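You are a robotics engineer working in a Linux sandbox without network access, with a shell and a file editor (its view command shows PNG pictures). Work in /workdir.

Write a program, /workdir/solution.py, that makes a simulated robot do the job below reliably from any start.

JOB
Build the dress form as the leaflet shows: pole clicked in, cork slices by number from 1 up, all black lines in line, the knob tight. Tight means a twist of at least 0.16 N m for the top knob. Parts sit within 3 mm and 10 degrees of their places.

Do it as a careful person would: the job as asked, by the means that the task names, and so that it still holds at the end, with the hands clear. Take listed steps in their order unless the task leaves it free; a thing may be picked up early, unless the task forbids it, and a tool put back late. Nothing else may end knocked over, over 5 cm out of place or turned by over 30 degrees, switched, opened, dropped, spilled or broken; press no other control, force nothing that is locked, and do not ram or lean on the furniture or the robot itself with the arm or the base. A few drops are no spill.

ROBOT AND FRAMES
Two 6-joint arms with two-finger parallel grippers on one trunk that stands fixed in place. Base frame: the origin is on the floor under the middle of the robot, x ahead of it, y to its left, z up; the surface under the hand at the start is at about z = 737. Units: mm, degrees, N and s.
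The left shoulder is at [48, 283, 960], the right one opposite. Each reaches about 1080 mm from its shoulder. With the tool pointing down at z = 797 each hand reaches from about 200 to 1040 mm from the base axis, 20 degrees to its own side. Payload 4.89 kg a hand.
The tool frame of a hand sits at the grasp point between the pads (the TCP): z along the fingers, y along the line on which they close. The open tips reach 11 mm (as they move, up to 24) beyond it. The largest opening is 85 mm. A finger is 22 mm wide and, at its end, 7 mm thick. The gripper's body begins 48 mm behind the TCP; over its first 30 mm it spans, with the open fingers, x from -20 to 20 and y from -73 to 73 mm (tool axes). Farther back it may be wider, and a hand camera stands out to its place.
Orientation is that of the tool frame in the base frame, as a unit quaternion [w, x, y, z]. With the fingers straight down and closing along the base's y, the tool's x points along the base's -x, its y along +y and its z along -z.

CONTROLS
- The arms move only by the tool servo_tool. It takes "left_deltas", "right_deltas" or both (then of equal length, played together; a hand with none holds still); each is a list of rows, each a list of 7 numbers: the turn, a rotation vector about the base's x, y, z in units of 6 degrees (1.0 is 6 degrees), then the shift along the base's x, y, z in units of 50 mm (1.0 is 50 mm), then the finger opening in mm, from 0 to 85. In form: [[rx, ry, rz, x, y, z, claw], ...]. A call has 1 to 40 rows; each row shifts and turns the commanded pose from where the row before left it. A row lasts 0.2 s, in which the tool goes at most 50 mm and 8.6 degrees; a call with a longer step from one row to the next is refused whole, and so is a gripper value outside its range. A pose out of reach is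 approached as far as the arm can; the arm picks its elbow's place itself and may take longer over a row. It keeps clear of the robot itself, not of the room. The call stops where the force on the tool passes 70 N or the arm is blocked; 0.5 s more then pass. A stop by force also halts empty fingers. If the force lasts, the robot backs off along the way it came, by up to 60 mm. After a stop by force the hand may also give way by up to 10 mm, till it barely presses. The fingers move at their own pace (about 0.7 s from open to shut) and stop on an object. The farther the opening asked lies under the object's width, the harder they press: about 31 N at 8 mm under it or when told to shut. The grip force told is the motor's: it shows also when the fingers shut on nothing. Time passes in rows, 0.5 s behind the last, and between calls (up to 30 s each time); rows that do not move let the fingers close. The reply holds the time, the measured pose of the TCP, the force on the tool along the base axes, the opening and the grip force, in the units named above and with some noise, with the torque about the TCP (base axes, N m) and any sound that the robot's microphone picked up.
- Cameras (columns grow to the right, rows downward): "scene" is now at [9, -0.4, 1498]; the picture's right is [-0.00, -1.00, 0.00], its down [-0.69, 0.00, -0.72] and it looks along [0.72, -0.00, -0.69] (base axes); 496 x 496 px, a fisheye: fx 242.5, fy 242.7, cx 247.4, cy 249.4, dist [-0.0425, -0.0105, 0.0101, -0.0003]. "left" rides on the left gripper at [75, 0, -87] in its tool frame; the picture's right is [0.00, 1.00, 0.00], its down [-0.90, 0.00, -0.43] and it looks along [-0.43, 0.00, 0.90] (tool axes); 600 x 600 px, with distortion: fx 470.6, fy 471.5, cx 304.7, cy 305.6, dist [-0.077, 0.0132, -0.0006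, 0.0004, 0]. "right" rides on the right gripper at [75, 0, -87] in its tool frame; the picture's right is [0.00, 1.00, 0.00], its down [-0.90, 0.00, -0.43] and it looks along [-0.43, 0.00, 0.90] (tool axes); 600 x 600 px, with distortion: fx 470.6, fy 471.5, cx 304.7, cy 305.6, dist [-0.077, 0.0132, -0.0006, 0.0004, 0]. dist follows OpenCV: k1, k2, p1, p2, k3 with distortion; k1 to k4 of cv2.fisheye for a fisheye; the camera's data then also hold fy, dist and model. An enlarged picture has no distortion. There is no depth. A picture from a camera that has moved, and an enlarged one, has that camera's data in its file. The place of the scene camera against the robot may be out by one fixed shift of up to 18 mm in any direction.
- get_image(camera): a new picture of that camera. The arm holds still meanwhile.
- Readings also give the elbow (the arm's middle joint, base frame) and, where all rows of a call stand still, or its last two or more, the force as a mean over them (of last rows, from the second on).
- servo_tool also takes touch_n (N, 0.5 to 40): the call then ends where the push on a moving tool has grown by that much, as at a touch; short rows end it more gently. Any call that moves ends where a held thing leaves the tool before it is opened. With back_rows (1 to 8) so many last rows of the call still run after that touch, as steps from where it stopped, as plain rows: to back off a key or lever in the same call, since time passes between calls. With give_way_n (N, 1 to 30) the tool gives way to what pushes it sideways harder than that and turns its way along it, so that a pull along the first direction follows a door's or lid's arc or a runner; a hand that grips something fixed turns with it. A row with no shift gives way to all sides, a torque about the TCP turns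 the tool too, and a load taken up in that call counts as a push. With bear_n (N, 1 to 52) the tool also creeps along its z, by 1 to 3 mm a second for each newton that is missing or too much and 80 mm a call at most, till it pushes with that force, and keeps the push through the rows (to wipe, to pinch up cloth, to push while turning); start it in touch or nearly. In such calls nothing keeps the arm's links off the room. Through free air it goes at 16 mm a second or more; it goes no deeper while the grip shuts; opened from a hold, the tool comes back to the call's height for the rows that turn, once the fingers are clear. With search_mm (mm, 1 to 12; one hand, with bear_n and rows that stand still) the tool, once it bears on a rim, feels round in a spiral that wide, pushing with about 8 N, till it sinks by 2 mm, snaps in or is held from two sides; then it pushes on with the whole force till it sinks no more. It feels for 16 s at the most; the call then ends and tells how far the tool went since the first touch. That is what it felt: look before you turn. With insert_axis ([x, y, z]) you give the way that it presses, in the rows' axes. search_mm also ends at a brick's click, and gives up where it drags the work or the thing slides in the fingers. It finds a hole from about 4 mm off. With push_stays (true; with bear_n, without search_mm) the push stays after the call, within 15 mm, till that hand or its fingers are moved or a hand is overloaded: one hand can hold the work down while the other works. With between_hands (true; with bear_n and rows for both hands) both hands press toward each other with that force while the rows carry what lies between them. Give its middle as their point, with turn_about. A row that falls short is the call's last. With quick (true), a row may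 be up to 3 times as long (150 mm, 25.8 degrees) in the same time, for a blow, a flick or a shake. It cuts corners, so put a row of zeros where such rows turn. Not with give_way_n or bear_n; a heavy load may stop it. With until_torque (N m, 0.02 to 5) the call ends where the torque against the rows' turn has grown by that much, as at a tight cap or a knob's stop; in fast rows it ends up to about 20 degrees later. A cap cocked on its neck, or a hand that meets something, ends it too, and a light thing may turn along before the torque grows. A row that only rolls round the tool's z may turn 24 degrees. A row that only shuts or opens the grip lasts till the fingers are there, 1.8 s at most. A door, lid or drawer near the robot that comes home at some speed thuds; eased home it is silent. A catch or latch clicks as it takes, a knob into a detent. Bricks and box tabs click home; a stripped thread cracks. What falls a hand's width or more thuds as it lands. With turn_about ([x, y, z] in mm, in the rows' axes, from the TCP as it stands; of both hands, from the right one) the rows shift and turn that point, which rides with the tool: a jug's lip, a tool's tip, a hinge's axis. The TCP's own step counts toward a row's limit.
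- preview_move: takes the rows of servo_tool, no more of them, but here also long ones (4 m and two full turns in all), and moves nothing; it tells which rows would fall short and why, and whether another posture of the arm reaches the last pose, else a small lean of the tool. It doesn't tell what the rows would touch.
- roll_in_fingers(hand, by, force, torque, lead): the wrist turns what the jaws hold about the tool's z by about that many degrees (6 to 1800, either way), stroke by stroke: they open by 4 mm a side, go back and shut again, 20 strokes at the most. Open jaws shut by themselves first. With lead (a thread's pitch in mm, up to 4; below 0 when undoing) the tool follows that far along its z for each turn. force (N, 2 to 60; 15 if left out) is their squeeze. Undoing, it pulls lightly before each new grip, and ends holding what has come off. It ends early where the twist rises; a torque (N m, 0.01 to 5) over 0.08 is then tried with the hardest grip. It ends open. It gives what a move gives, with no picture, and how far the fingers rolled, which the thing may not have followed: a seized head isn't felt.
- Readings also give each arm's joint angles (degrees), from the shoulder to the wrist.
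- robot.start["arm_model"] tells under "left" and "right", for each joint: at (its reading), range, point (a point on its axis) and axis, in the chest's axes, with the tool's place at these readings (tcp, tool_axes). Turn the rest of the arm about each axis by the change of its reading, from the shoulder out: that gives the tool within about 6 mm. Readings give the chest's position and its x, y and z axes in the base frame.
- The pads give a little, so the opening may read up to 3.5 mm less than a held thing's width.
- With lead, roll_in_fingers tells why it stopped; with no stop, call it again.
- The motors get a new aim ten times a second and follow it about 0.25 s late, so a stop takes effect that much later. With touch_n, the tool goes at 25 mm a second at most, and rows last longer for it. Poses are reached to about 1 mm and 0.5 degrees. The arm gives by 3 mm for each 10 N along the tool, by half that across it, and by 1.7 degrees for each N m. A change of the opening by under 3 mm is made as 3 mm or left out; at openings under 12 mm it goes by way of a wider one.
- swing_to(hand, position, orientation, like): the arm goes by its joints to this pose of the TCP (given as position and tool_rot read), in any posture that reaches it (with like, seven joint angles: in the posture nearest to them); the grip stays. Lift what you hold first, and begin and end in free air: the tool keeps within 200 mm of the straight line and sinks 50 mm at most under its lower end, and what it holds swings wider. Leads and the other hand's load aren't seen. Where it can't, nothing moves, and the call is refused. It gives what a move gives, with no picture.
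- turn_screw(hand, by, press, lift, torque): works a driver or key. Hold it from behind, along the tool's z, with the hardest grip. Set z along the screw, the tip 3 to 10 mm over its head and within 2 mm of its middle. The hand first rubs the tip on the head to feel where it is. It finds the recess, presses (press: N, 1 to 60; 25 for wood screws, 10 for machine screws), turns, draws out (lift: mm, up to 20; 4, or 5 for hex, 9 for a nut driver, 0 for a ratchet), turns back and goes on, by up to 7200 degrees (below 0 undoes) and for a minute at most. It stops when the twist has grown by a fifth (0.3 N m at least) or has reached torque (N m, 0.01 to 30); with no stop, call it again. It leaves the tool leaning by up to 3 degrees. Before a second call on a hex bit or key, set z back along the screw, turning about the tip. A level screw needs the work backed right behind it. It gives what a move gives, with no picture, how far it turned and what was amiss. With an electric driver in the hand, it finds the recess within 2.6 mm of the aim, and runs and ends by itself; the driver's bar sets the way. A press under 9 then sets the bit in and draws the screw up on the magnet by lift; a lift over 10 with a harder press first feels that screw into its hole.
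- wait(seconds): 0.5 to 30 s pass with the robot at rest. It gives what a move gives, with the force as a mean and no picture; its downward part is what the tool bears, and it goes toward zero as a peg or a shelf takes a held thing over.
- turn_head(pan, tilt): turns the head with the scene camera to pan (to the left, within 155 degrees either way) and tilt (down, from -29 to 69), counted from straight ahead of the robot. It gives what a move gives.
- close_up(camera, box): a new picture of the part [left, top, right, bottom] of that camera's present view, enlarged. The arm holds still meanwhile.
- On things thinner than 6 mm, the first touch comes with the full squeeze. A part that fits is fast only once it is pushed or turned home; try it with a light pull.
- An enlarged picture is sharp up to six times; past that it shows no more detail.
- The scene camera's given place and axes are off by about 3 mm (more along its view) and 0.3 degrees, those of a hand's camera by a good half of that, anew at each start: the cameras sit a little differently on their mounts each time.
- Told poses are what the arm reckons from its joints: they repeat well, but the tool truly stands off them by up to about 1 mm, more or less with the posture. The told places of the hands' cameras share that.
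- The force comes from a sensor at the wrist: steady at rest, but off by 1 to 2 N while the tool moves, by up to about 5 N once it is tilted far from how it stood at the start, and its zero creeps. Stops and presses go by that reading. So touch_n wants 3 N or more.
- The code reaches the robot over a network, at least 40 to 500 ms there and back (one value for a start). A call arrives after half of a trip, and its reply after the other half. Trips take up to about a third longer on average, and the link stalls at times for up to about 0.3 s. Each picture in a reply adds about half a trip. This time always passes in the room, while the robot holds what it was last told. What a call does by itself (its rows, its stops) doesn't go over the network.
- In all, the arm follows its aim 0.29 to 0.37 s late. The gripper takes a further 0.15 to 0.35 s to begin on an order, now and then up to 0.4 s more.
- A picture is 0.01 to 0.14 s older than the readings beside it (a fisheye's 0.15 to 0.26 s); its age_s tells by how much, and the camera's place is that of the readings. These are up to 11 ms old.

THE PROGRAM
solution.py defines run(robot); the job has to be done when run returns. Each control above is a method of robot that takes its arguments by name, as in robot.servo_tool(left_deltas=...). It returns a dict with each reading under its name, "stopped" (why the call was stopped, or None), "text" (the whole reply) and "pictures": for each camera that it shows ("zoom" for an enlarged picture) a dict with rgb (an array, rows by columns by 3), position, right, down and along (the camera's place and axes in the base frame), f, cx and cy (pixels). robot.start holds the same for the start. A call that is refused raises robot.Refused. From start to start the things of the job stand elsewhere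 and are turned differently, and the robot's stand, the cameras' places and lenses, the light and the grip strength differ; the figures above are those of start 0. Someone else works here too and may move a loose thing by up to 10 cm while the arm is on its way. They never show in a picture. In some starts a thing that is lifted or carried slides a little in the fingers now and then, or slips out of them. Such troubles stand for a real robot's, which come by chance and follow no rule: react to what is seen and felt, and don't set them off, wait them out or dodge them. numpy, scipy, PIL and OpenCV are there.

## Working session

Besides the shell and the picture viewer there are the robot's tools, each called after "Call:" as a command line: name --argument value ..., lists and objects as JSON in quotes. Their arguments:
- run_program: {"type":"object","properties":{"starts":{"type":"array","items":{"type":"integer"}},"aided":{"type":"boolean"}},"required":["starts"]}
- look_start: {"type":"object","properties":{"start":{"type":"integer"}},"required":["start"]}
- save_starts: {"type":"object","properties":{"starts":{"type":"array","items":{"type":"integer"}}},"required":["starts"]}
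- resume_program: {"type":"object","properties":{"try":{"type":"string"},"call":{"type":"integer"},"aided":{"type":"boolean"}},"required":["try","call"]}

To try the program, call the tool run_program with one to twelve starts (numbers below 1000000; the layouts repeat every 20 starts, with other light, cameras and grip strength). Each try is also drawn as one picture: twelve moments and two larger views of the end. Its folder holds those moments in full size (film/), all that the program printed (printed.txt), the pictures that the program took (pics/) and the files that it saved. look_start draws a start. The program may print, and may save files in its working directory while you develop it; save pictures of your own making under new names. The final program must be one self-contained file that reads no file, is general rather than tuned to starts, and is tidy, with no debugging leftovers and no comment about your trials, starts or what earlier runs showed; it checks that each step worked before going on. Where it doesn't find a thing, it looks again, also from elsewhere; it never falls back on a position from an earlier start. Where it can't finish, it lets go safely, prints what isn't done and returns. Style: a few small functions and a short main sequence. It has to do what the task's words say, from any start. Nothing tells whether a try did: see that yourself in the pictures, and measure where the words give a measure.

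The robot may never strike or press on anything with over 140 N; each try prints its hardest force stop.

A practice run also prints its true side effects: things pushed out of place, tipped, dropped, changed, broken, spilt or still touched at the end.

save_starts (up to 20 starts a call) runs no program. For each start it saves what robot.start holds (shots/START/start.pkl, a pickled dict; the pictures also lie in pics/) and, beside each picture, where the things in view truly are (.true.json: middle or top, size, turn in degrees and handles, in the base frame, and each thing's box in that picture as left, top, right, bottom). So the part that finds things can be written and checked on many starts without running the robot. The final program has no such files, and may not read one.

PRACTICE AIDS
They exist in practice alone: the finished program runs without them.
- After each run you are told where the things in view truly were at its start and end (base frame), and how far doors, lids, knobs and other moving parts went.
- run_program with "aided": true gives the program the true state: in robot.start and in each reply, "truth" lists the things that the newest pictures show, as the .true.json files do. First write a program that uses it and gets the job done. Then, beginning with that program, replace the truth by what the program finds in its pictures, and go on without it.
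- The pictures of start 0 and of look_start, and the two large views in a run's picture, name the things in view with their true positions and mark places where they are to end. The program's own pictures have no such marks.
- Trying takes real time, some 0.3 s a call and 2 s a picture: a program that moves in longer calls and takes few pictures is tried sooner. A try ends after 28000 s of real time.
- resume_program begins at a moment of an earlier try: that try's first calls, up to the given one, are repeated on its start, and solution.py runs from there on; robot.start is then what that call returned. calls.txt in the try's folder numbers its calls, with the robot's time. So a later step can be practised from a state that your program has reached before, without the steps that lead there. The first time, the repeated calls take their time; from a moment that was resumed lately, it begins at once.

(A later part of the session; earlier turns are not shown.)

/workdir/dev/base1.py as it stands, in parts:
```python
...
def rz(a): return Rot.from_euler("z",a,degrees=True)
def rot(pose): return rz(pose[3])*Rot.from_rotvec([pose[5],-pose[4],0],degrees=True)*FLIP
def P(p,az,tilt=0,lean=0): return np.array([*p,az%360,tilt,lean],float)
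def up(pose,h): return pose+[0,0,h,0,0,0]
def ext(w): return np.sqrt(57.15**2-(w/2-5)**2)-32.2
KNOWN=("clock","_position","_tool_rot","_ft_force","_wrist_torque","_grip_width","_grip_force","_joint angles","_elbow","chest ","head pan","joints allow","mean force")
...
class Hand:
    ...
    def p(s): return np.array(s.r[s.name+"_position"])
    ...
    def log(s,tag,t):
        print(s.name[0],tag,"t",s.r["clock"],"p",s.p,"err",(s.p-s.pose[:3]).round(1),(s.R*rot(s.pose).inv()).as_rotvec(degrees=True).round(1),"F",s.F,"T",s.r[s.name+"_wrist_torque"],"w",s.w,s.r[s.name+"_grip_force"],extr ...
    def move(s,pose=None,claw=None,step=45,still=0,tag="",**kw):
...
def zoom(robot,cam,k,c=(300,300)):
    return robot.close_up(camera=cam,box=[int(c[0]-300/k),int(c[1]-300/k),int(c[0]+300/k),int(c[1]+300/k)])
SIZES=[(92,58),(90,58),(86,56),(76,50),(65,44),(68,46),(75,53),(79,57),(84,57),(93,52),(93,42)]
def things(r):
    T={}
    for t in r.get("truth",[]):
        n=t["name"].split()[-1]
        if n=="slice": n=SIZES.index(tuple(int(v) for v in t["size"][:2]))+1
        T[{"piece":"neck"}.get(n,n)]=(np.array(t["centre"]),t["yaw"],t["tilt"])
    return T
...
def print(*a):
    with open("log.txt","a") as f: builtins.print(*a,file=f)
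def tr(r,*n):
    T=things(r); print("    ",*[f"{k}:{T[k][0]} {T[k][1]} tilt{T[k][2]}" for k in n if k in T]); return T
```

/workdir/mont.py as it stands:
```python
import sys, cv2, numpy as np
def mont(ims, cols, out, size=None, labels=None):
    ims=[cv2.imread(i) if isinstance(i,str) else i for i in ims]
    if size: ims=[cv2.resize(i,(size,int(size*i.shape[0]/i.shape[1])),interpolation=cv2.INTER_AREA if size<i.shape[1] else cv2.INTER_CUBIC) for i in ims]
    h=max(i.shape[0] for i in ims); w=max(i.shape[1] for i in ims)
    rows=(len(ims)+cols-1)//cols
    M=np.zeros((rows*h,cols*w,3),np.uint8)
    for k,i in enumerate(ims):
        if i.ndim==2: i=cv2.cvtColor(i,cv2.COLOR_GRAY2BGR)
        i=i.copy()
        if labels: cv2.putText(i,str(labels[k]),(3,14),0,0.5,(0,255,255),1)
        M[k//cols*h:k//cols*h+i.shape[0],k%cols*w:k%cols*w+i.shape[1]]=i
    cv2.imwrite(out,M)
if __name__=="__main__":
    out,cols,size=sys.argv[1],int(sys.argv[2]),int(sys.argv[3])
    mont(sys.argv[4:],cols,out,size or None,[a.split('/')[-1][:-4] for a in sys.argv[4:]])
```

```bash
cd /workdir; d=$(ls -d runs/* | tail -1); grep -v "^[lr]  t [0-9.]* p .* w [0-9.]* [0-9.]*  real" $d/log.txt | sed 's/ T \[[^]]*\]//; s/the force on the tool changed by as much as was asked; the commanded pose now lies on the row.s line, as far along as the tool got/TOUCH/; s/pole:\[753. -29. 889.\] -8[23].0 tilt0//; s/foot:\[753. -29. 757.\] -8[23].0 tilt0//' | cut -c1-260 | uniq | head -230
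```

```text
['stopped', 'text', 'taken', 'truth', 'pictures']
===== collar [685. 342. 765.] -61.0 0
     collar:[685. 342. 765.] -61.0 tilt0
     collar:[ 742.   55. 1062.] -83.0 tilt1 
     collar:[ 752.  -29. 1046.] -83.0 tilt0 
     collar:[ 753.  -29. 1006.] -83.0 tilt1  
     collar:[753. -29. 795.] -83.0 tilt0  
   short by -0.9709711639223997
     collar:[753. -29. 795.] -83.0 tilt0  
===== 1 [ 732. -191.  755.] -82.0 0
     1:[ 732. -191.  755.] -82.0 tilt0
     1:[ 764. -112. 1051.] -83.0 tilt0 
     1:[ 753.  -29. 1035.] -83.0 tilt0 
r  t 103.9 p [ 754.4  -36.3 1044.6] err [ 0.4  0.3 33.3] [ 0.   0.  -0.2] F [ 0.2 -1.8  2.9] w 57.6 24.9 stopped in row 5 (right hand): TOUCH real 1.8
     1:[ 754.  -29. 1029.] -83.0 tilt0  
r  t 105.9 p [ 754.5  -36.6 1033.7] err [  0.5   0.  199.4] [ 0.  -0.1 -0.3] F [ 0.5 -1.5  4.9] w 57.6 25.2 stopped in row 4 (right hand): TOUCH real 2.3
     1:[ 754.  -29. 1018.] -83.0 tilt0  
   short by 197.42404250412642
r  t 107.4 p [ 753.5  -36.6 1033.4] err [-1.   0.  -0.3] [ 0.  -0.1 -0.3] F [-0.2 -1.7  3.7] w 74.4 0.0 heard: thud real 1.4
     1:[755. -29. 821.] -86.0 tilt0  
===== 2 [823. 260. 755.] -96.0 0
     2:[823. 260. 755.] -96.0 tilt0
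     2:[ 743.   55. 1051.] -82.0 tilt0 
     2:[ 752.  -29. 1036.] -83.0 tilt0 
l  t 130.2 p [ 754.   -21.1 1025.8] err [ 1.4  0.1 14.5] [ 0.  -0.3 -0.1] F [-0.7  1.5 -0.2] w 57.6 25.5 stopped in row 11 (left hand): TOUCH real 3.3
     2:[ 755.  -29. 1011.] -83.0 tilt0  
l  t 132.0 p [ 753.9  -21.  1023.1] err [  1.3   0.2 172.8] [-0.3 -0.2  0. ] F [-0.1  1.1 -0.4] w 57.6 25.7 stopped in row 3 (left hand): TOUCH real 2.4
     2:[ 755.  -29. 1008.] -83.0 tilt1  
   short by 170.8240425041264
l  t 133.5 p [ 753.   -21.  1023.3] err [-0.9  0.   0.2] [-0.3  0.2  0. ] F [-1.1  1.6  0.5] w 74.4 0.1 heard: thud real 1.9
     2:[756. -29. 837.] -82.0 tilt0  
===== 3 [ 569. -346.  754.] 132.0 14
r  t 152.8 p [ 732.2 -190.6  777.6] err [0.2 0.4 8.5] [0.2 0.  0.1] F [0.3 0.2 0.6] w 54.4 26.9 stopped in row 3 (right hand): TOUCH real 1.3
     3:[ 733. -189.  755.] -84.0 tilt0
     3:[ 764. -114. 1051.] -83.0 tilt1 
     3:[ 753.  -29. 1035.] -83.0 tilt0 
r  t 176.8 p [ 753.5  -36.5 1045.4] err [ 0.5 -0.1 33.8] [-0.4  0.3 -0.1] F [-0.1 -1.8  3.7] w 54.7 30.1 stopped in row 4 (right hand): TOUCH real 1.8
     3:[ 753.  -29. 1030.] -83.0 tilt0  
r  t 178.5 p [ 753.5  -36.2 1045.3] err [  0.5   0.2 178.7] [-0.2  0.1  0.1] F [-0.1 -1.3  2.9] w 54.7 30.3 stopped in row 2 (right hand): TOUCH real 2.1
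     3:[ 753.  -29. 1030.] -83.0 tilt0 pole:[753. -30. 889.] -82.0 tilt0 
   short by 176.74630201461446
     3:[755. -29. 853.] -80.0 tilt0  
===== 4 [564.  75. 755.] -148.0 0
l  t 197.3 p [614.4 200.3 774.8] err [-0.6  0.3  4.5] [-0.1 -0.1 -0.2] F [0.5 0.  1. ] w 47.2 22.3 stopped in row 4 (left hand): TOUCH real 2.1
     4:[615. 200. 755.] -83.0 tilt0
     4:[ 743.   55. 1050.] -83.0 tilt2 
     4:[ 753.  -29. 1034.] -83.0 tilt2 
     4:[754. -29. 996.] -83.0 tilt2  
l  t 226.6 p [752.  -20.5 887.4] err [0.1 0.2 4.1] [-0.3 -0.2  0. ] F [-1.7  1.4  1.9] w 48.0 25.7 stopped in row 22 (left hand): TOUCH real 9.6
     4:[754. -29. 870.] -83.0 tilt2  
   short by 2.096018050415637
     4:[753. -29. 869.] -84.0 tilt0  
===== 5 [568. 318. 755.] 106.0 0
l  t 251.2 p [615.  200.1 773.2] err [0.  0.1 1.8] [0.1 0.1 0.1] F [0.6 0.  0.6] w 43.2 24.8 stopped in row 4 (left hand): TOUCH real 1.9
     5:[615. 199. 755.] -83.0 tilt0
     5:[ 743.   55. 1050.] -83.0 tilt0 
     5:[ 753.  -29. 1034.] -83.0 tilt1 
l  t 272.7 p [ 751.6  -19.7 1028.8] err [-0.4 -0.2 15.9] [ 0.4 -0.2  0.3] F [-2.4  1.3  0.2] w 43.2 24.4 stopped in row 10 (left hand): TOUCH real 3.5
     5:[ 753.  -29. 1011.] -83.0 tilt0  
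l  t 279.4 p [751.6 -19.7 902.4] err [-0.4 -0.2  2.5] [-0.1  0.3 -0.1] F [-1.4  1.1  2.6] w 43.2 24.8 stopped in row 22 (left hand): TOUCH real 11.8
     5:[753. -29. 885.] -83.0 tilt0  
   short by 0.4638355001021637
     5:[753. -29. 885.] -83.0 tilt0  
===== 6 [ 621. -149.  755.] -62.0 0
     6:[ 621. -149.  755.] -62.0 tilt0
     6:[ 763. -113. 1051.] -83.0 tilt0 
     6:[ 753.  -29. 1035.] -83.0 tilt0 
r  t 303.8 p [ 753.1  -37.9 1028.4] err [-1.1  0.3 15.7] [-0.3 -0.1  0.1] F [-1.5 -1.7  3. ] w 45.1 30.3 stopped in row 10 (right hand): TOUCH real 4.8
     6:[ 752.  -29. 1011.] -83.0 tilt0  
r  t 305.4 p [ 753.6  -38.  1028. ] err [ -0.6   0.2 112.3] [ 0.2  0.2 -0.1] F [-3.4 -2.3  2.5] w 45.1 29.6 stopped in row 2 (right hand): TOUCH real 3.3
     6:[ 752.  -29. 1011.] -83.0 tilt0  
   short by 110.26188044671721
r  t 306.9 p [ 754.   -38.2 1028.5] err [ 0.4 -0.2  0.5] [ 0.2  0.2 -0.1] F [-0.5 -0.8  3.3] w 61.6 0.0 heard: thud real 2.3
     6:[751. -29. 901.] -83.0 tilt0  
===== 7 [ 731. -323.  755.] -96.0 0
     7:[ 731. -323.  755.] -96.0 tilt0
     7:[ 764. -112. 1050.] -83.0 tilt1 
     7:[ 753.  -27. 1034.] -83.0 tilt0 
r  t 331.8 p [ 754.   -37.8 1047.1] err [-0.1  0.5 35.2] [-0.1 -0.  -0.3] F [-0.8 -2.1  2.8] w 52.5 25.2 stopped in row 4 (right hand): TOUCH real 2.4
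     7:[ 753.  -29. 1031.] -83.0 tilt0  
r  t 333.4 p [ 753.6  -37.7 1046.7] err [ -0.5   0.6 115.8] [ 0.   0.  -0.2] F [-1.3 -1.9  3.1] w 52.5 25.5 stopped in row 2 (right hand): TOUCH real 3.2
     7:[ 752.  -29. 1030.] -83.0 tilt0  
   short by 113.75591779831666
     7:[750. -29. 917.] -83.0 tilt0  
===== 8 [682. 109. 755.] 162.0 0
l  t 354.5 p [614.9 200.1 770.1] err [-0.1  0.1  1.2] [-0.1 -0.2  0.2] F [ 0.6 -0.1  0.4] w 56.3 25.1 stopped in row 4 (left hand): TOUCH real 2.0
     8:[615. 199. 755.] -83.0 tilt0
     8:[ 742.   55. 1051.] -82.0 tilt0 
     8:[ 753.  -29. 1035.] -83.0 tilt0 
l  t 374.0 p [ 751.9  -21.6 1047. ] err [ 0.  -0.4 35.6] [-0.1 -0.   0.4] F [-1.8  1.5  2.2] w 56.8 25.1 stopped in row 3 (left hand): TOUCH real 2.5
     8:[ 753.  -29. 1031.] -82.0 tilt0  
l  t 375.7 p [ 752.   -21.6 1047. ] err [ 1.000e-01 -4.000e-01  1.006e+02] [-0.1  0.1 -0.1] F [-1.9  1.7  2.4] w 56.8 25.4 stopped in row 2 (left hand): TOUCH real 3.4
     8:[ 753.  -29. 1031.] -83.0 tilt0  
   short by 98.58339430553428
l  t 377.4 p [ 752.   -21.6 1047. ] err [0. 0. 0.] [-0.1  0.1 -0.1] F [-1.4  1.4  1.4] w 73.6 0.1 heard: thud real 3.1
     8:[878. -15. 745.] -144.0 tilt180  
===== 9 [ 832. -188.  755.] -78.0 0
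     9:[ 832. -188.  755.] -78.0 tilt0
     9:[ 831. -188.  755.] -77.0 tilt0
     9:[ 763. -114. 1052.] -82.0 tilt0 
     9:[ 752.  -28. 1035.] -83.0 tilt0 
r  t 401.0 p [ 754.3  -36.2 1046.4] err [ 0.   0.2 35. ] [ 0.   0.1 -0.1] F [ 0.1 -1.3  4.4] w 56.0 30.3 stopped in row 4 (right hand): TOUCH real 2.4
     9:[ 753.  -29. 1031.] -83.0 tilt0  
r  t 402.7 p [ 754.2  -36.2 1046.4] err [-0.1  0.2 84. ] [0.1 0.  0. ] F [ 0.3 -1.5  4.8] w 56.0 30.1 stopped in row 2 (right hand): TOUCH real 3.3
     9:[ 753.  -29. 1031.] -83.0 tilt1  
   short by 81.98339430553438
r  t 404.2 p [ 754.3  -36.2 1046.4] err [0.1 0.  0. ] [-0.3  0.1  0.4] F [-0.2 -0.8  3.6] w 73.6 0.1 heard: thud real 2.6
     9:[921.  -7. 779.] -84.0 tilt134  
===== 10 [692. 258. 755.] 25.0 0
l  t 423.2 p [682.  129.8 771.9] err [ 0.  -0.2  1.9] [-0.   0.  -0.2] F [0.1 0.4 1.1] w 48.3 18.2 stopped in row 4 (left hand): TOUCH real 2.0
     10:[681. 129. 755.] -83.0 tilt0
     10:[681. 128. 755.] -83.0 tilt0
     10:[ 743.   53. 1052.] -83.0 tilt0 
     10:[ 753.  -29. 1036.] -83.0 tilt0 
l  t 448.1 p [ 751.4  -20.5 1030.8] err [-0.9 -0.1 18.7] [ 0.1 -0.1 -0.1] F [-2.1  1.6  1. ] w 49.6 24.4 stopped in row 9 (left hand): TOUCH real 3.6
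     10:[ 752.  -30. 1015.] -83.0 tilt0  
l  t 449.9 p [ 751.1  -20.7 1022.5] err [-1.2 -0.3 43.4] [-0.2 -0.   0.2] F [-2.5  1.5  0.4] w 49.6 24.6 stopped in row 3 (left hand): TOUCH real 4.4
     10:[ 752.  -30. 1007.] -83.0 tilt0  
   short by 41.43261547567067
     10:[751. -30. 933.] -86.0 tilt0  
===== 11 [825. 129. 755.] -82.0 0
     11:[825. 129. 755.] -82.0 tilt0
     11:[825. 128. 755.] -82.0 tilt0
     11:[ 743.   54. 1050.] -83.0 tilt0 
     11:[ 753.  -30. 1035.] -84.0 tilt0 
l  t 475.2 p [ 752.6  -18.5 1022.8] err [ 0.4 -0.2  9.7] [ 0.1 -0.2  0. ] F [-2.4  0.8  0.9] w 40.0 24.4 stopped in row 12 (left hand): TOUCH real 5.4
     11:[ 754.  -29. 1006.] -83.0 tilt0  
l  t 477.1 p [ 752.4  -18.4 1017.1] err [ 0.2 -0.1 21. ] [-0.1  0.3  0.1] F [-1.5  0.7  0.5] w 40.0 24.3 stopped in row 3 (left hand): TOUCH real 4.5
     11:[ 753.  -29. 1000.] -83.0 tilt0  
   short by 18.97817092203684
     11:[753. -30. 948.] -82.0 tilt0  
===== neck [695. 442. 748.] -31.0 0
l  t 494.3 p [615.4 201.8 819. ] err [ 0.4  1.8 -0.3] [-0.4 -0.1 -0. ] F [0.6 0.6 0.3] w 16.3 0.0 stopped in row 7 (left hand): the held thing left the tool; the commanded pose is now the measured one real 2.1
     neck:[653. 263. 760.] 25.0 tilt90
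     neck:[653. 262. 760.] -148.0 tilt90
     neck:[653. 262. 760.] -149.0 tilt90
l  t 515.3 p [687.8 167.2 945.5] err [ -53.5  101.  -123.6] [   0.3    0.3 -132.9] F [ 2.1 -0.1 -0.8] w 22.1 18.4 left hand out of reach, approached as far as the arm can: row 17 (row 17: joint 3 at its end (1 is at the shoulder); short by 10.0 mm and 7.0 degr
     neck:[679. 173. 931.] 84.0 tilt90 
```

```bash
cd /workdir; d=$(ls -d runs/* | tail -1); ls $d/pics/*.png | wc -l; python3 mont.py pics/m.png 4 360 $(ls $d/pics/*zoom.png | grep -v 000_ | sed -n '1,9p;37,39p;45,48p'); grep -A12 "== neck" $d/log.txt | cut -c1-200
```

```text
58
===== neck [695. 442. 748.] -31.0 0
l  t 487.3 p [696.4 442.  914.7] err [1.4 0.  0.4] [ 0.1 -0.4  0. ] F [0.8 0.  0.7] T [0.01, 0.11, 0.0] w 44.8 0.0  real 2.8
l  t 489.0 p [694.6 442.4 764. ] err [-0.4  0.4 -0.3] [ 0.1  0.1 -0.1] F [0.5 0.2 0.1] T [0.0, 0.06, 0.0] w 44.5 0.0  real 1.3
l  t 490.7 p [694.5 442.5 764.3] err [-0.5  0.5 -0. ] [0.1 0.1 0. ] F [0.1 0.1 0.7] T [-0.01, 0.02, 0.0] w 26.4 27.1  real 1.3
l  t 492.1 p [695.3 441.4 809.4] err [ 0.3 -0.6  0.1] [0.1 0.1 0. ] F [ 0.4  0.3 -0.4] T [-0.03, 0.04, 0.0] w 26.4 26.6  real 1.3
l  t 494.3 p [615.4 201.8 819. ] err [ 0.4  1.8 -0.3] [-0.4 -0.1 -0. ] F [0.6 0.6 0.3] T [-0.07, 0.09, 0.0] w 16.3 0.0 stopped in row 7 (left hand): the held thing left the tool; the commanded pose is
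l  t 495.4 p [615.3 199.8 786.6] err [ 0.3 -0.2  0.3] [ 0.1 -0.1 -0. ] F [0.4 0.6 0.5] T [-0.08, 0.07, 0.01] w 16.3 0.0  real 0.8
l  t 497.1 p [614.5 199.9 773.3] err [-0.5 -0.1 -0. ] [ 0.1 -0.1 -0. ] F [0.4 0.3 0.6] T [-0.03, 0.06, 0.0] w 16.3 0.1  real 1.1
l  t 498.6 p [614.5 199.9 773.2] err [ 0.   0.  -0.1] [ 0.1 -0.1 -0. ] F [0.3 0.5 0.9] T [-0.07, 0.05, -0.01] w 41.6 0.1  real 0.9
l  t 500.1 p [614.9 200.  874.6] err [-0.1  0.   0.3] [ 0.1  0.1 -0. ] F [0.3 0.2 0.2] T [-0.02, 0.05, -0.01] w 41.6 0.0  real 1.0
     neck:[653. 263. 760.] 25.0 tilt90
l  t 503.8 p [643.9 259.2 874.4] err [ 0.8  0.8 -0.7] [ 0.  -0.   0.2] F [ 1.1  0.9 -1.4] T [0.03, 0.0, -0.08] w 47.7 0.1  real 2.2
     neck:[653. 263. 760.] 25.0 tilt90
```

View /workdir/pics/m.png

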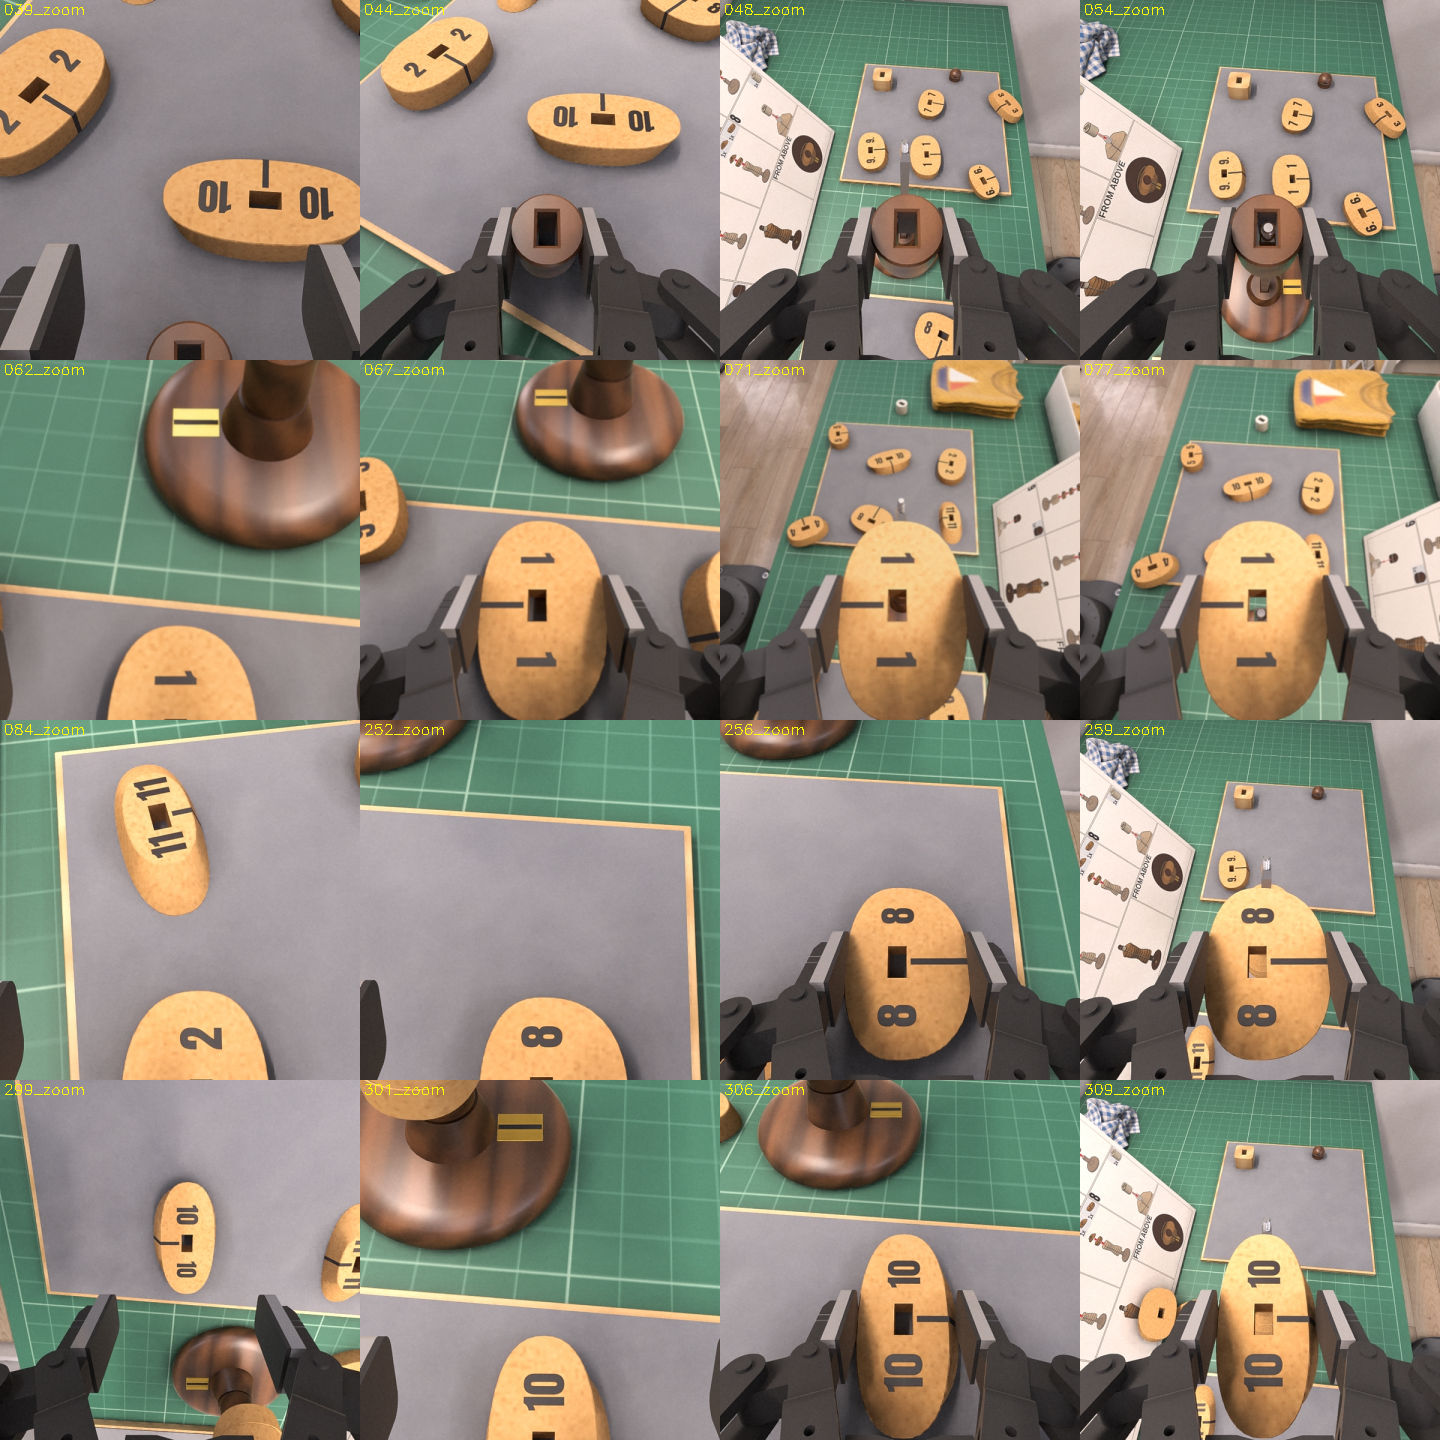

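```bash
cd /workdir; cat dev/base1.py - > solution.py <<'EOF'
TH=52
OFF={1:2,2:2.5,3:2,4:.5,5:-.5,6:-1.8,7:-3.5,8:-4.5,9:-4,10:-2,11:0,"collar":0,"neck":0}
def slanted(c,az,w,low):
    q=P(c+Z*low,az,TH); q[:3]-=rot(q).apply([-11,0,ext(w)]); q[:3]+=rz(az).apply([1.5,0,0]); return q
def run(robot):
    L,R=Hand(robot,"left"),Hand(robot,"right")
    park={L:P([400,400,1300],-90,20),R:P([400,-280,1300],90,20)}
    for h in (L,R): h.move(park[h])
    r=robot.get_image(camera="scene")
    T=things(r)
    for x in (100,200,290): robot.close_up(camera="scene",box=[x,205,x+110,315])
    f,fy,_=T["foot"]; z0=f[2]-20; level=z0+40
    for h in (L,R):
        az=fy if h is L else fy+180
        top=slanted(np.array([*f[:2],z0+286]),az,55,2.5)
        for d in ([0,0,20],[25,0,20],[-40,0,20],[0,30,20]):
            h.move(top+[*rz(az).apply(d),0,0,0],85); zoom(robot,h.name,2,(300,430 if d[0]>=0 else 300))
        h.move(park[h])
    for n in ["collar",*range(1,12),"neck"]:
      for attempt in range(3):
        T.update(things(robot.get_image(camera="scene")))
        c,yaw,tl=T[n]; h=L if c[1]>f[1] else R
        w,H={"collar":(32,36),"neck":(27,22)}.get(n) or (SIZES[n-1][1],16)
        az=fy if h is L else fy+180
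        off=0 if h is L else 180
        if H!=16 and abs((yaw-fy+180)%360-180)>90: yaw+=180
        print("=====",n,c,yaw,tl)
        if abs((yaw-fy+180)%360-180)>(55 if n=="neck" else 25) or tl>2:
            spot=np.array([732,-191,747+H/2.]) if h is R else (np.array([682,130,755.]) if n in(10,) else np.array([615,200,747+H/2.]))
            turn=(fy-yaw+180)%360-180
            a=min(((yaw+k)%360 for k in (0,180)),key=lambda a:abs(a+turn/2-180))
            g=P(c+Z*(ext(w)-H/2+3),a); h.move(up(g,150),w+18); h.move(g); h.move(claw=w-10,still=1)
            h.move(up(g,45)); q=g.copy(); q[:3]+=spot-c; q[3]+=turn
            h.move(up(q,45)); h.move(up(q,12)); h.move(up(q,-1),step=4,touch_n=3); h.move(claw=w+14); h.move(up(q,100))
            c,yaw,tl=tr(zoom(robot,h.name,1),n)[n]
        low=8 if H>30 else 2.5
        g=slanted(c-Z*H/2,yaw+off,w,low)
        h.move(up(g,100),w+20)
        h.move(up(g,15)); h.move(g,step=8); h.move(claw=0,still=1); tr(zoom(robot,h.name,1.6,(300,410)),n)
        top=slanted(np.array([f[0]+OFF[n],f[1],z0+286]),az,w,low)
        h.move(up(g,60)); h.move(up(top,20)-[*rz(az).apply([85,0,0]),0,0,0])
        if h.w<5: print("LOST"); h.move(park[h],60); continue
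        T2=tr(zoom(robot,h.name,1),n,"pole")
        pole=T2.get("pole",T["pole"])[0]+[OFF[n],0,0]
        h.move(up(top,20))
        T2=tr(h.move(up(top,4)),n,"pole")
        top[:2]=h.p[:2]+(pole-T2[n][0])[:2]
        h.move(up(top,4),still=3); F0=np.array(h.r[h.name+"_mean force"]); zoom(robot,h.name,1.6,(300,410))
        goal=top[2]+level-z0-286
        for k in range(8):
            q=h.pose.copy(); q[2]=goal-3
            tr(h.move(q,step=6,touch_n=6),n,"pole","foot")
            print("   short by",h.p[2]-goal)
            if h.p[2]-goal<3: break
            h.move(still=3); dF=np.array(h.r[h.name+"_mean force"])-F0; print("   dF",dF)
            q=h.pose.copy(); q[:2]+=0.7*dF[:2]/np.linalg.norm(dF[:2]); q[2]+=1.5; h.move(q)
        h.move(claw=w+16); tr(h.move(up(h.pose,30)-[*rz(az).apply([110,0,0]),0,0,0]),n,"pole","foot")
        level+=H
        h.move(park[h])
        break
    r=robot.close_up(camera="scene",box=[210,180,300,270]); tr(r,"foot","pole","collar",*range(1,12),"neck")
    R.move(claw=60)
EOF
cat > dev/show.sh <<'EOF'
d=${1:-$(ls -d /workdir/runs/* | tail -1)}
grep -v "^[lr]  t [0-9.]* p .* w [0-9.]* [0-9.]*  real" $d/log.txt | sed 's/ T \[[^]]*\]//; s/the force on the tool changed by as much as was asked; the commanded pose now lies on the row.s line, as far along as the tool got/TOUCH/; s/pole:\[753. -29. 889.\] -8[23].0 tilt0//; s/foot:\[753. -29. 757.\] -8[23].0 tilt0//' | cut -c1-400 | uniq
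EOF
```

```text
(no output)
```

Call:
resume_program --try "006_start0" --call 25 --aided true

```text
start 0: the program ran to its end; ended at 630 s after 327 calls; force stops 0; side effects: none; picture: runs/008_start0/film.png
truly, at the start (base frame, mm): form foot middle [753.0, -29.0, 757.0], turned -82.0 degrees; wooden collar middle [685.0, 342.0, 765.0], turned -61.0 degrees; cork slice middle [732.0, -191.0, 755.0], turned -82.0 degrees; cork slice middle [823.0, 260.0, 755.0], turned -96.0 degrees; cork slice middle [569.0, -346.0, 754.0], turned 132.0 degrees; cork slice middle [564.0, 75.0, 755.0], turned -148.0 degrees; cork slice middle [568.0, 318.0, 755.0], turned 106.0 degrees; cork slice middle [621.0, -149.0, 755.0], turned -62.0 degrees; cork slice middle [731.0, -323.0, 755.0], turned -96.0 degrees; cork slice middle [682.0, 109.0, 755.0], turned 162.0 degrees; cork slice middle [832.0, -188.0, 755.0], turned -78.0 degrees; cork slice middle [692.0, 258.0, 755.0], turned 25.0 degrees; cork slice middle [825.0, 129.0, 755.0], turned -82.0 degrees; neck piece middle [695.0, 442.0, 748.0], turned -31.0 degrees; flat pole middle [847.0, -377.0, 881.0], turned -88.0 degrees; top knob middle [683.0, -419.0, 759.0], turned -88.0 degrees
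truly, at the end (base frame, mm): form foot middle [753.0, -29.0, 757.0], turned -83.0 degrees; wooden collar middle [753.0, -30.0, 795.0], turned -83.0 degrees; cork slice middle [755.0, -29.0, 821.0], turned -83.0 degrees; cork slice middle [755.0, -29.0, 837.0], turned -83.0 degrees; cork slice middle [755.0, -29.0, 853.0], turned -83.0 degrees; cork slice middle [753.0, -29.0, 868.0], turned -83.0 degrees; cork slice middle [752.0, -29.0, 884.0], turned -83.0 degrees; cork slice middle [751.0, -29.0, 900.0], turned -84.0 degrees; cork slice middle [750.0, -29.0, 916.0], turned -83.0 degrees; cork slice middle [748.0, -29.0, 932.0], turned -84.0 degrees; cork slice middle [749.0, -29.0, 948.0], turned -82.0 degrees; cork slice middle [751.0, -29.0, 964.0], turned -83.0 degrees; cork slice middle [753.0, -29.0, 980.0], turned -83.0 degrees; neck piece middle [753.0, -30.0, 999.0], turned -83.0 degrees; flat pole middle [753.0, -29.0, 889.0], turned -82.0 degrees; top knob middle [682.0, -419.0, 759.0], turned -88.0 degrees
```

```bash
cd /workdir; sh dev/show.sh | grep "==\|short\|dF\|LOST\|left the\|heard\|neck"; d=$(ls -d runs/* | tail -1); tail -1 $d/calls.txt; python3 mont.py pics/m.png 4 360 $(ls $d/pics/*.png | grep -v 000_ | sed -n '1,12p')
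```

```text
===== collar [685. 342. 765.] -61.0 0
   short by 0.4290288360775776
===== 1 [ 732. -191.  755.] -82.0 0
   short by 0.12404250412635065
===== 2 [823. 260. 755.] -96.0 0
   short by -0.2759574958736266
===== 3 [ 569. -346.  754.] 132.0 14
   short by 0.34630201461447996
===== 4 [564.  75. 755.] -148.0 0
   short by 0.4960180504156142
===== 5 [568. 318. 755.] 106.0 0
   short by 0.16383550010220915
===== 6 [ 621. -149.  755.] -62.0 0
   short by -0.5381195532827405
===== 7 [ 731. -323.  755.] -96.0 0
   short by -0.14408220168343178
===== 8 [682. 109. 755.] 162.0 0
   short by 3.683394305534307
   dF [-0.02 -2.7  -1.57]
   short by -2.4166056944657157
===== 9 [ 832. -188.  755.] -78.0 0
   short by 22.98339430553426
   dF [-2.02 -0.39 -1.88]
   short by -1.5166056944657385
===== 10 [692. 258. 755.] 25.0 0
   short by -0.26738452432937265
===== 11 [825. 129. 755.] -82.0 0
   short by 4.978170922036838
   dF [ 0.3  -0.24  1.18]
   short by 4.978170922036838
   dF [-0.39  0.12  1.  ]
   short by 5.278170922036793
   dF [0.5  0.05 0.86]
   short by 5.078170922036861
   dF [-0.46  0.36  0.6 ]
   short by 5.17817092203677
   dF [-0.06 -0.62  1.  ]
   short by 5.078170922036861
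   dF [0.   0.13 0.8 ]
   short by 5.17817092203677
   dF [ 0.32 -1.69  0.54]
   short by 5.17817092203677
   dF [-0.16  0.29  1.28]
===== neck [695. 442. 748.] -31.0 0
     neck:[695. 442. 748.] -31.0 tilt0
     neck:[ 743.   54. 1055.] -83.0 tilt0 
     neck:[ 753.  -30. 1039.] -83.0 tilt1 
     neck:[753. -30. 999.] -83.0 tilt0  
   short by -1.8375309352097702
     neck:[753. -30. 999.] -83.0 tilt0  
       collar:[753. -30. 795.] -83.0 tilt0 1:[755. -29. 821.] -83.0 tilt0 2:[755. -29. 837.] -83.0 tilt0 3:[755. -29. 853.] -83.0 tilt0 4:[753. -29. 868.] -83.0 tilt0 5:[752. -29. 884.] -83.0 tilt0 6:[751. -29. 900.] -84.0 tilt0 7:[750. -29. 916.] -83.0 tilt0 8:[748. -29. 932.] -84.0 tilt0 9:[749. -29. 948.] -82.0 tilt0 10:[751. -29. 964.] -83.0 tilt0 11:[753. -29. 980.] -83.0 tilt0 neck:[753. -30
352 629.4 s servo_tool
```

View /workdir/pics/m.png

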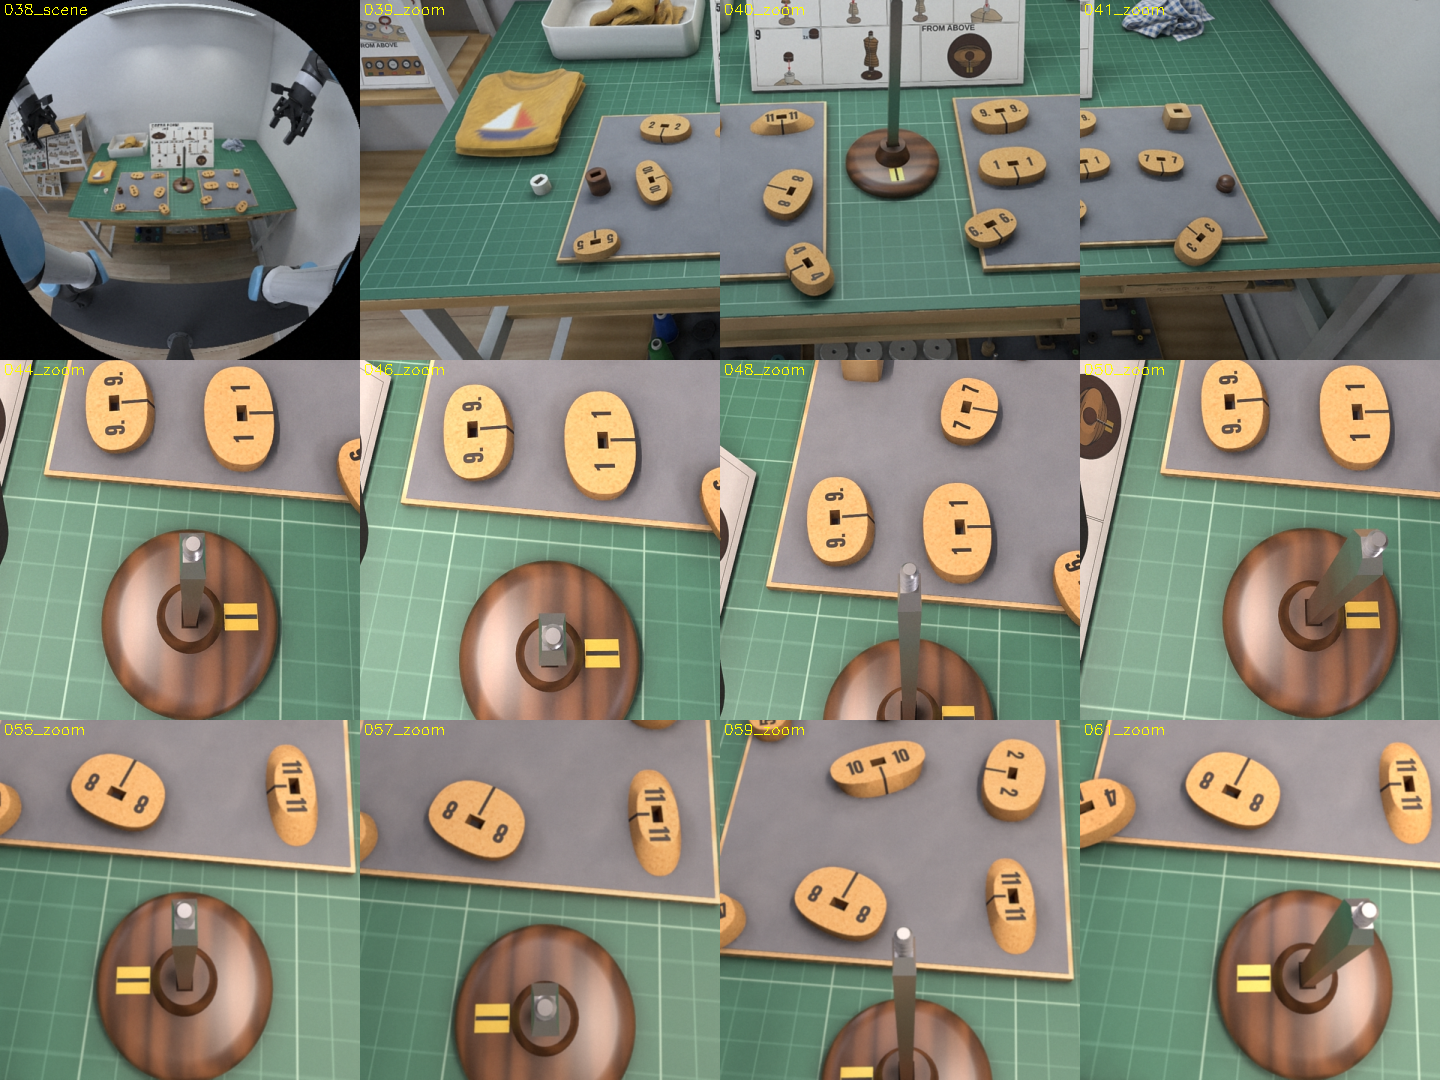

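```bash
cd /workdir; cat dev/base1.py - > solution.py <<'EOF'
def run(robot):
    L,R=Hand(robot,"left"),Hand(robot,"right")
    T=things(robot.close_up(camera="scene",box=[220,180,370,330]))
    f,fy,_=T["foot"]; z0=f[2]-20
    c=T["knob"][0]
    g=P(c+Z*(ext(27)-12+3),180)
    R.move(up(g,110),50); zoom(robot,"right",3,(300,260)); R.move(up(g,20)); R.move(g); R.move(claw=0,still=1); tr(zoom(robot,"right",2,(300,400)),"knob")
    top=P([*f[:2],z0+286+ext(27)+3],180)
    R.move(up(g,80)); R.move(up(top,25)+[-50,-50,0,0,0,0]); R.move(up(top,25)); R.move(up(top,4)); tr(zoom(robot,"right",2,(300,350)),"knob","pole")
    tr(R.move(up(top,-12),step=1.5,touch_n=4),"knob","pole")
    tr(R.move(still=3,bear_n=6),"knob","pole")
    for tq,by in ((.1,360),(.1,1800),(.1,1800),(.1,1800),(.2,360),(.25,180),(.3,180),(.4,180)):
        t=time.time()
        R.r=robot.roll_in_fingers(hand="right",by=by,lead=1,torque=tq); R.log("roll %s %s"%(tq,by),t); tr(R.r,"knob","pole","neck","foot")
        print([k for k in R.r if not any(x in k for x in KNOWN)])
    robot.close_up(camera="scene",box=[210,150,300,240])
EOF
```

```text
(no output)
```

Call:
resume_program --try "008_start0" --call 352 --aided true

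```text
start 0: the program ran to its end; ended at 881 s after 23 calls; force stops 0; side effects: none; picture: runs/009_start0/film.png
truly, at the start (base frame, mm): form foot middle [753.0, -29.0, 757.0], turned -82.0 degrees; wooden collar middle [685.0, 342.0, 765.0], turned -61.0 degrees; cork slice middle [732.0, -191.0, 755.0], turned -82.0 degrees; cork slice middle [823.0, 260.0, 755.0], turned -96.0 degrees; cork slice middle [569.0, -346.0, 754.0], turned 132.0 degrees; cork slice middle [564.0, 75.0, 755.0], turned -148.0 degrees; cork slice middle [568.0, 318.0, 755.0], turned 106.0 degrees; cork slice middle [621.0, -149.0, 755.0], turned -62.0 degrees; cork slice middle [731.0, -323.0, 755.0], turned -96.0 degrees; cork slice middle [682.0, 109.0, 755.0], turned 162.0 degrees; cork slice middle [832.0, -188.0, 755.0], turned -78.0 degrees; cork slice middle [692.0, 258.0, 755.0], turned 25.0 degrees; cork slice middle [825.0, 129.0, 755.0], turned -82.0 degrees; neck piece middle [695.0, 442.0, 748.0], turned -31.0 degrees; flat pole middle [847.0, -377.0, 881.0], turned -88.0 degrees; top knob middle [683.0, -419.0, 759.0], turned -88.0 degrees
truly, at the end (base frame, mm): form foot middle [753.0, -29.0, 757.0], turned -83.0 degrees; wooden collar middle [753.0, -29.0, 795.0], turned -83.0 degrees; cork slice middle [756.0, -29.0, 821.0], turned -83.0 degrees; cork slice middle [755.0, -29.0, 837.0], turned -84.0 degrees; cork slice middle [755.0, -29.0, 853.0], turned -83.0 degrees; cork slice middle [754.0, -29.0, 869.0], turned -83.0 degrees; cork slice middle [568.0, 318.0, 755.0], turned 106.0 degrees; cork slice middle [752.0, -29.0, 885.0], turned -83.0 degrees; cork slice middle [731.0, -323.0, 755.0], turned -96.0 degrees;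 cork slice middle [682.0, 109.0, 755.0], turned 162.0 degrees; cork slice middle [832.0, -188.0, 755.0], turned -78.0 degrees; cork slice middle [692.0, 258.0, 755.0], turned 25.0 degrees; cork slice middle [825.0, 129.0, 755.0], turned -82.0 degrees; neck piece middle [695.0, 442.0, 748.0], turned -31.0 degrees; flat pole middle [753.0, -29.0, 889.0], turned -82.0 degrees; top knob middle [753.0, -29.0, 1024.0], turned -88.0 degrees
```

```bash
cd /workdir; d=$(ls -d runs/* | tail -1); tail -n +10 $d/log.txt | cut -c1-500; tail -1 $d/calls.txt; python3 mont.py pics/m.png 4 360 $(ls $d/pics/*.png | grep -v 000_ | tail -4)
```

```text
     knob:[ 754.  -29. 1039.] -87.0 tilt0 pole:[753. -29. 889.] -82.0 tilt0
r  t 637.6 p [ 752.9  -29.6 1045.5] err [-0.1 -0.6  7.2] [-0.   0.3 -0.2] F [-1.   0.   0.8] T [-0.07, 0.03, 0.01] w 26.9 30.6 stopped in row 8 (right hand): the force on the tool changed by as much as was asked; the commanded pose now lies on the row's line, as far along as the tool got real 3.6
     knob:[ 753.  -29. 1030.] -87.0 tilt0 pole:[753. -29. 889.] -82.0 tilt0
r  t 639.1 p [ 753.1  -29.7 1045.5] err [ 0.2 -0.1  0. ] [ 0.1  0.3 -0.2] F [-3.2 -0.2  6.4] T [-0.09, 0.08, 0.01] w 26.9 30.7  real 3.1
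     knob:[ 753.  -29. 1030.] -87.0 tilt0 pole:[753. -29. 889.] -82.0 tilt0
r roll 0.1 360 t 668.7 p [ 753.1  -29.5 1045.1] err [ 0.   0.2 -0.4] [ 0.3 -0.2 -0.2] F [-0.2  1.   1.2] T [-0.12, -0.02, 0.0] w 40.8 0.1 fingers rolled: 360.0 | strokes: 4 real 50.6
     knob:[ 753.  -29. 1029.] -87.0 tilt0 pole:[753. -29. 889.] -82.0 tilt0 neck:[695. 442. 748.] -31.0 tilt0 foot:[753. -29. 757.] -83.0 tilt0
['stopped', 'text', 'fingers rolled', 'strokes', 'truth', 'pictures']
r roll 0.1 1800 t 736.3 p [ 753.1  -29.1 1042.3] err [ 0.   0.6 -3.2] [   0.6    0.3 -130.1] F [-0.6  0.3  0.7] T [-0.03, -0.08, 0.0] w 40.8 0.1 fingers rolled: 1030.0 | strokes: 7 real 110.0
     knob:[ 753.  -29. 1026.] -36.0 tilt0 pole:[753. -29. 889.] -82.0 tilt0 neck:[695. 442. 748.] -31.0 tilt0 foot:[753. -29. 757.] -83.0 tilt0
['stopped', 'text', 'fingers rolled', 'strokes', 'truth', 'pictures']
r roll 0.1 1800 t 805.5 p [ 752.9  -29.6 1040. ] err [-0.2  0.1 -5.5] [ 0.5 -0.1 11.3] F [-0.2  0.3  0.6] T [-0.02, -0.02, 0.01] w 40.8 0.0 fingers rolled: 741.0 | strokes: 7 | stopped: the twist at the wrist rose to the torque asked for real 106.8
     knob:[ 753.  -29. 1024.] -68.0 tilt0 pole:[753. -29. 889.] -82.0 tilt0 neck:[695. 442. 748.] -31.0 tilt0 foot:[753. -29. 757.] -83.0 tilt0
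['stopped', 'text', 'fingers rolled', 'strokes', 'truth', 'pictures']
r roll 0.1 1800 t 818.8 p [ 753.   -29.7 1040.1] err [-0.1  0.  -5.4] [ 0.5 -0.1  9.9] F [-0.1  0.9  0.9] T [-0.12, -0.02, 0.0] w 40.8 0.1 fingers rolled: 1.0 | strokes: 2 | stopped: the twist at the wrist rose to the torque asked for real 23.5
     knob:[ 753.  -29. 1024.] -69.0 tilt0 pole:[753. -29. 889.] -82.0 tilt0 neck:[695. 442. 748.] -31.0 tilt0 foot:[753. -29. 757.] -83.0 tilt0
['stopped', 'text', 'fingers rolled', 'strokes', 'truth', 'pictures']
r roll 0.2 360 t 831.8 p [ 753.   -29.6 1040.1] err [-0.1  0.1 -5.4] [ 0.3 -0.2  1.6] F [ 0.5 -0.2  0.6] T [0.04, 0.07, 0.01] w 40.8 0.0 fingers rolled: 0.0 | strokes: 2 | stopped: the twist at the wrist rose to the torque asked for real 22.5
     knob:[ 753.  -29. 1024.] -77.0 tilt0 pole:[753. -29. 889.] -82.0 tilt0 neck:[695. 442. 748.] -31.0 tilt0 foot:[753. -29. 757.] -83.0 tilt0
['stopped', 'text', 'fingers rolled', 'strokes', 'truth', 'pictures']
r roll 0.25 180 t 845.1 p [ 753.   -29.6 1040.1] err [-0.1  0.1 -5.4] [ 0.2 -0.3 -6. ] F [0.1 0.5 0. ] T [-0.05, 0.03, 0.01] w 39.7 0.0 fingers rolled: 1.0 | strokes: 2 | stopped: the twist at the wrist rose to the torque asked for real 22.3
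     knob:[ 753.  -29. 1024.] -85.0 tilt0 pole:[753. -29. 889.] -82.0 tilt0 neck:[695. 442. 748.] -31.0 tilt0 foot:[753. -29. 757.] -83.0 tilt0
['stopped', 'text', 'fingers rolled', 'strokes', 'truth', 'pictures']
r roll 0.3 180 t 857.9 p [ 753.   -29.6 1040.1] err [-0.1  0.1 -5.4] [ -0.   -0.3 -14.2] F [0.  0.4 0.9] T [-0.03, 0.0, 0.01] w 40.3 0.1 fingers rolled: 0.0 | strokes: 2 | stopped: the twist at the wrist rose to the torque asked for real 21.7
     knob:[ 753.  -29. 1024.] -87.0 tilt0 pole:[753. -29. 889.] -82.0 tilt0 neck:[695. 442. 748.] -31.0 tilt0 foot:[753. -29. 757.] -83.0 tilt0
['stopped', 'text', 'fingers rolled', 'strokes', 'truth', 'pictures']
r roll 0.4 180 t 880.4 p [ 752.8  -29.4 1039.7] err [-0.3  0.3 -5.8] [ -0.   -0.3 -14. ] F [0.1 0.6 0.2] T [-0.06, 0.01, 0.01] w 39.7 0.1 fingers rolled: 180.0 | strokes: 3 real 39.4
     knob:[ 753.  -29. 1024.] -88.0 tilt0 pole:[753. -29. 889.] -82.0 tilt0 neck:[695. 442. 748.] -31.0 tilt0 foot:[753. -29. 757.] -83.0 tilt0
['stopped', 'text', 'fingers rolled', 'strokes', 'truth', 'pictures']
375 880.7 s close_up
```

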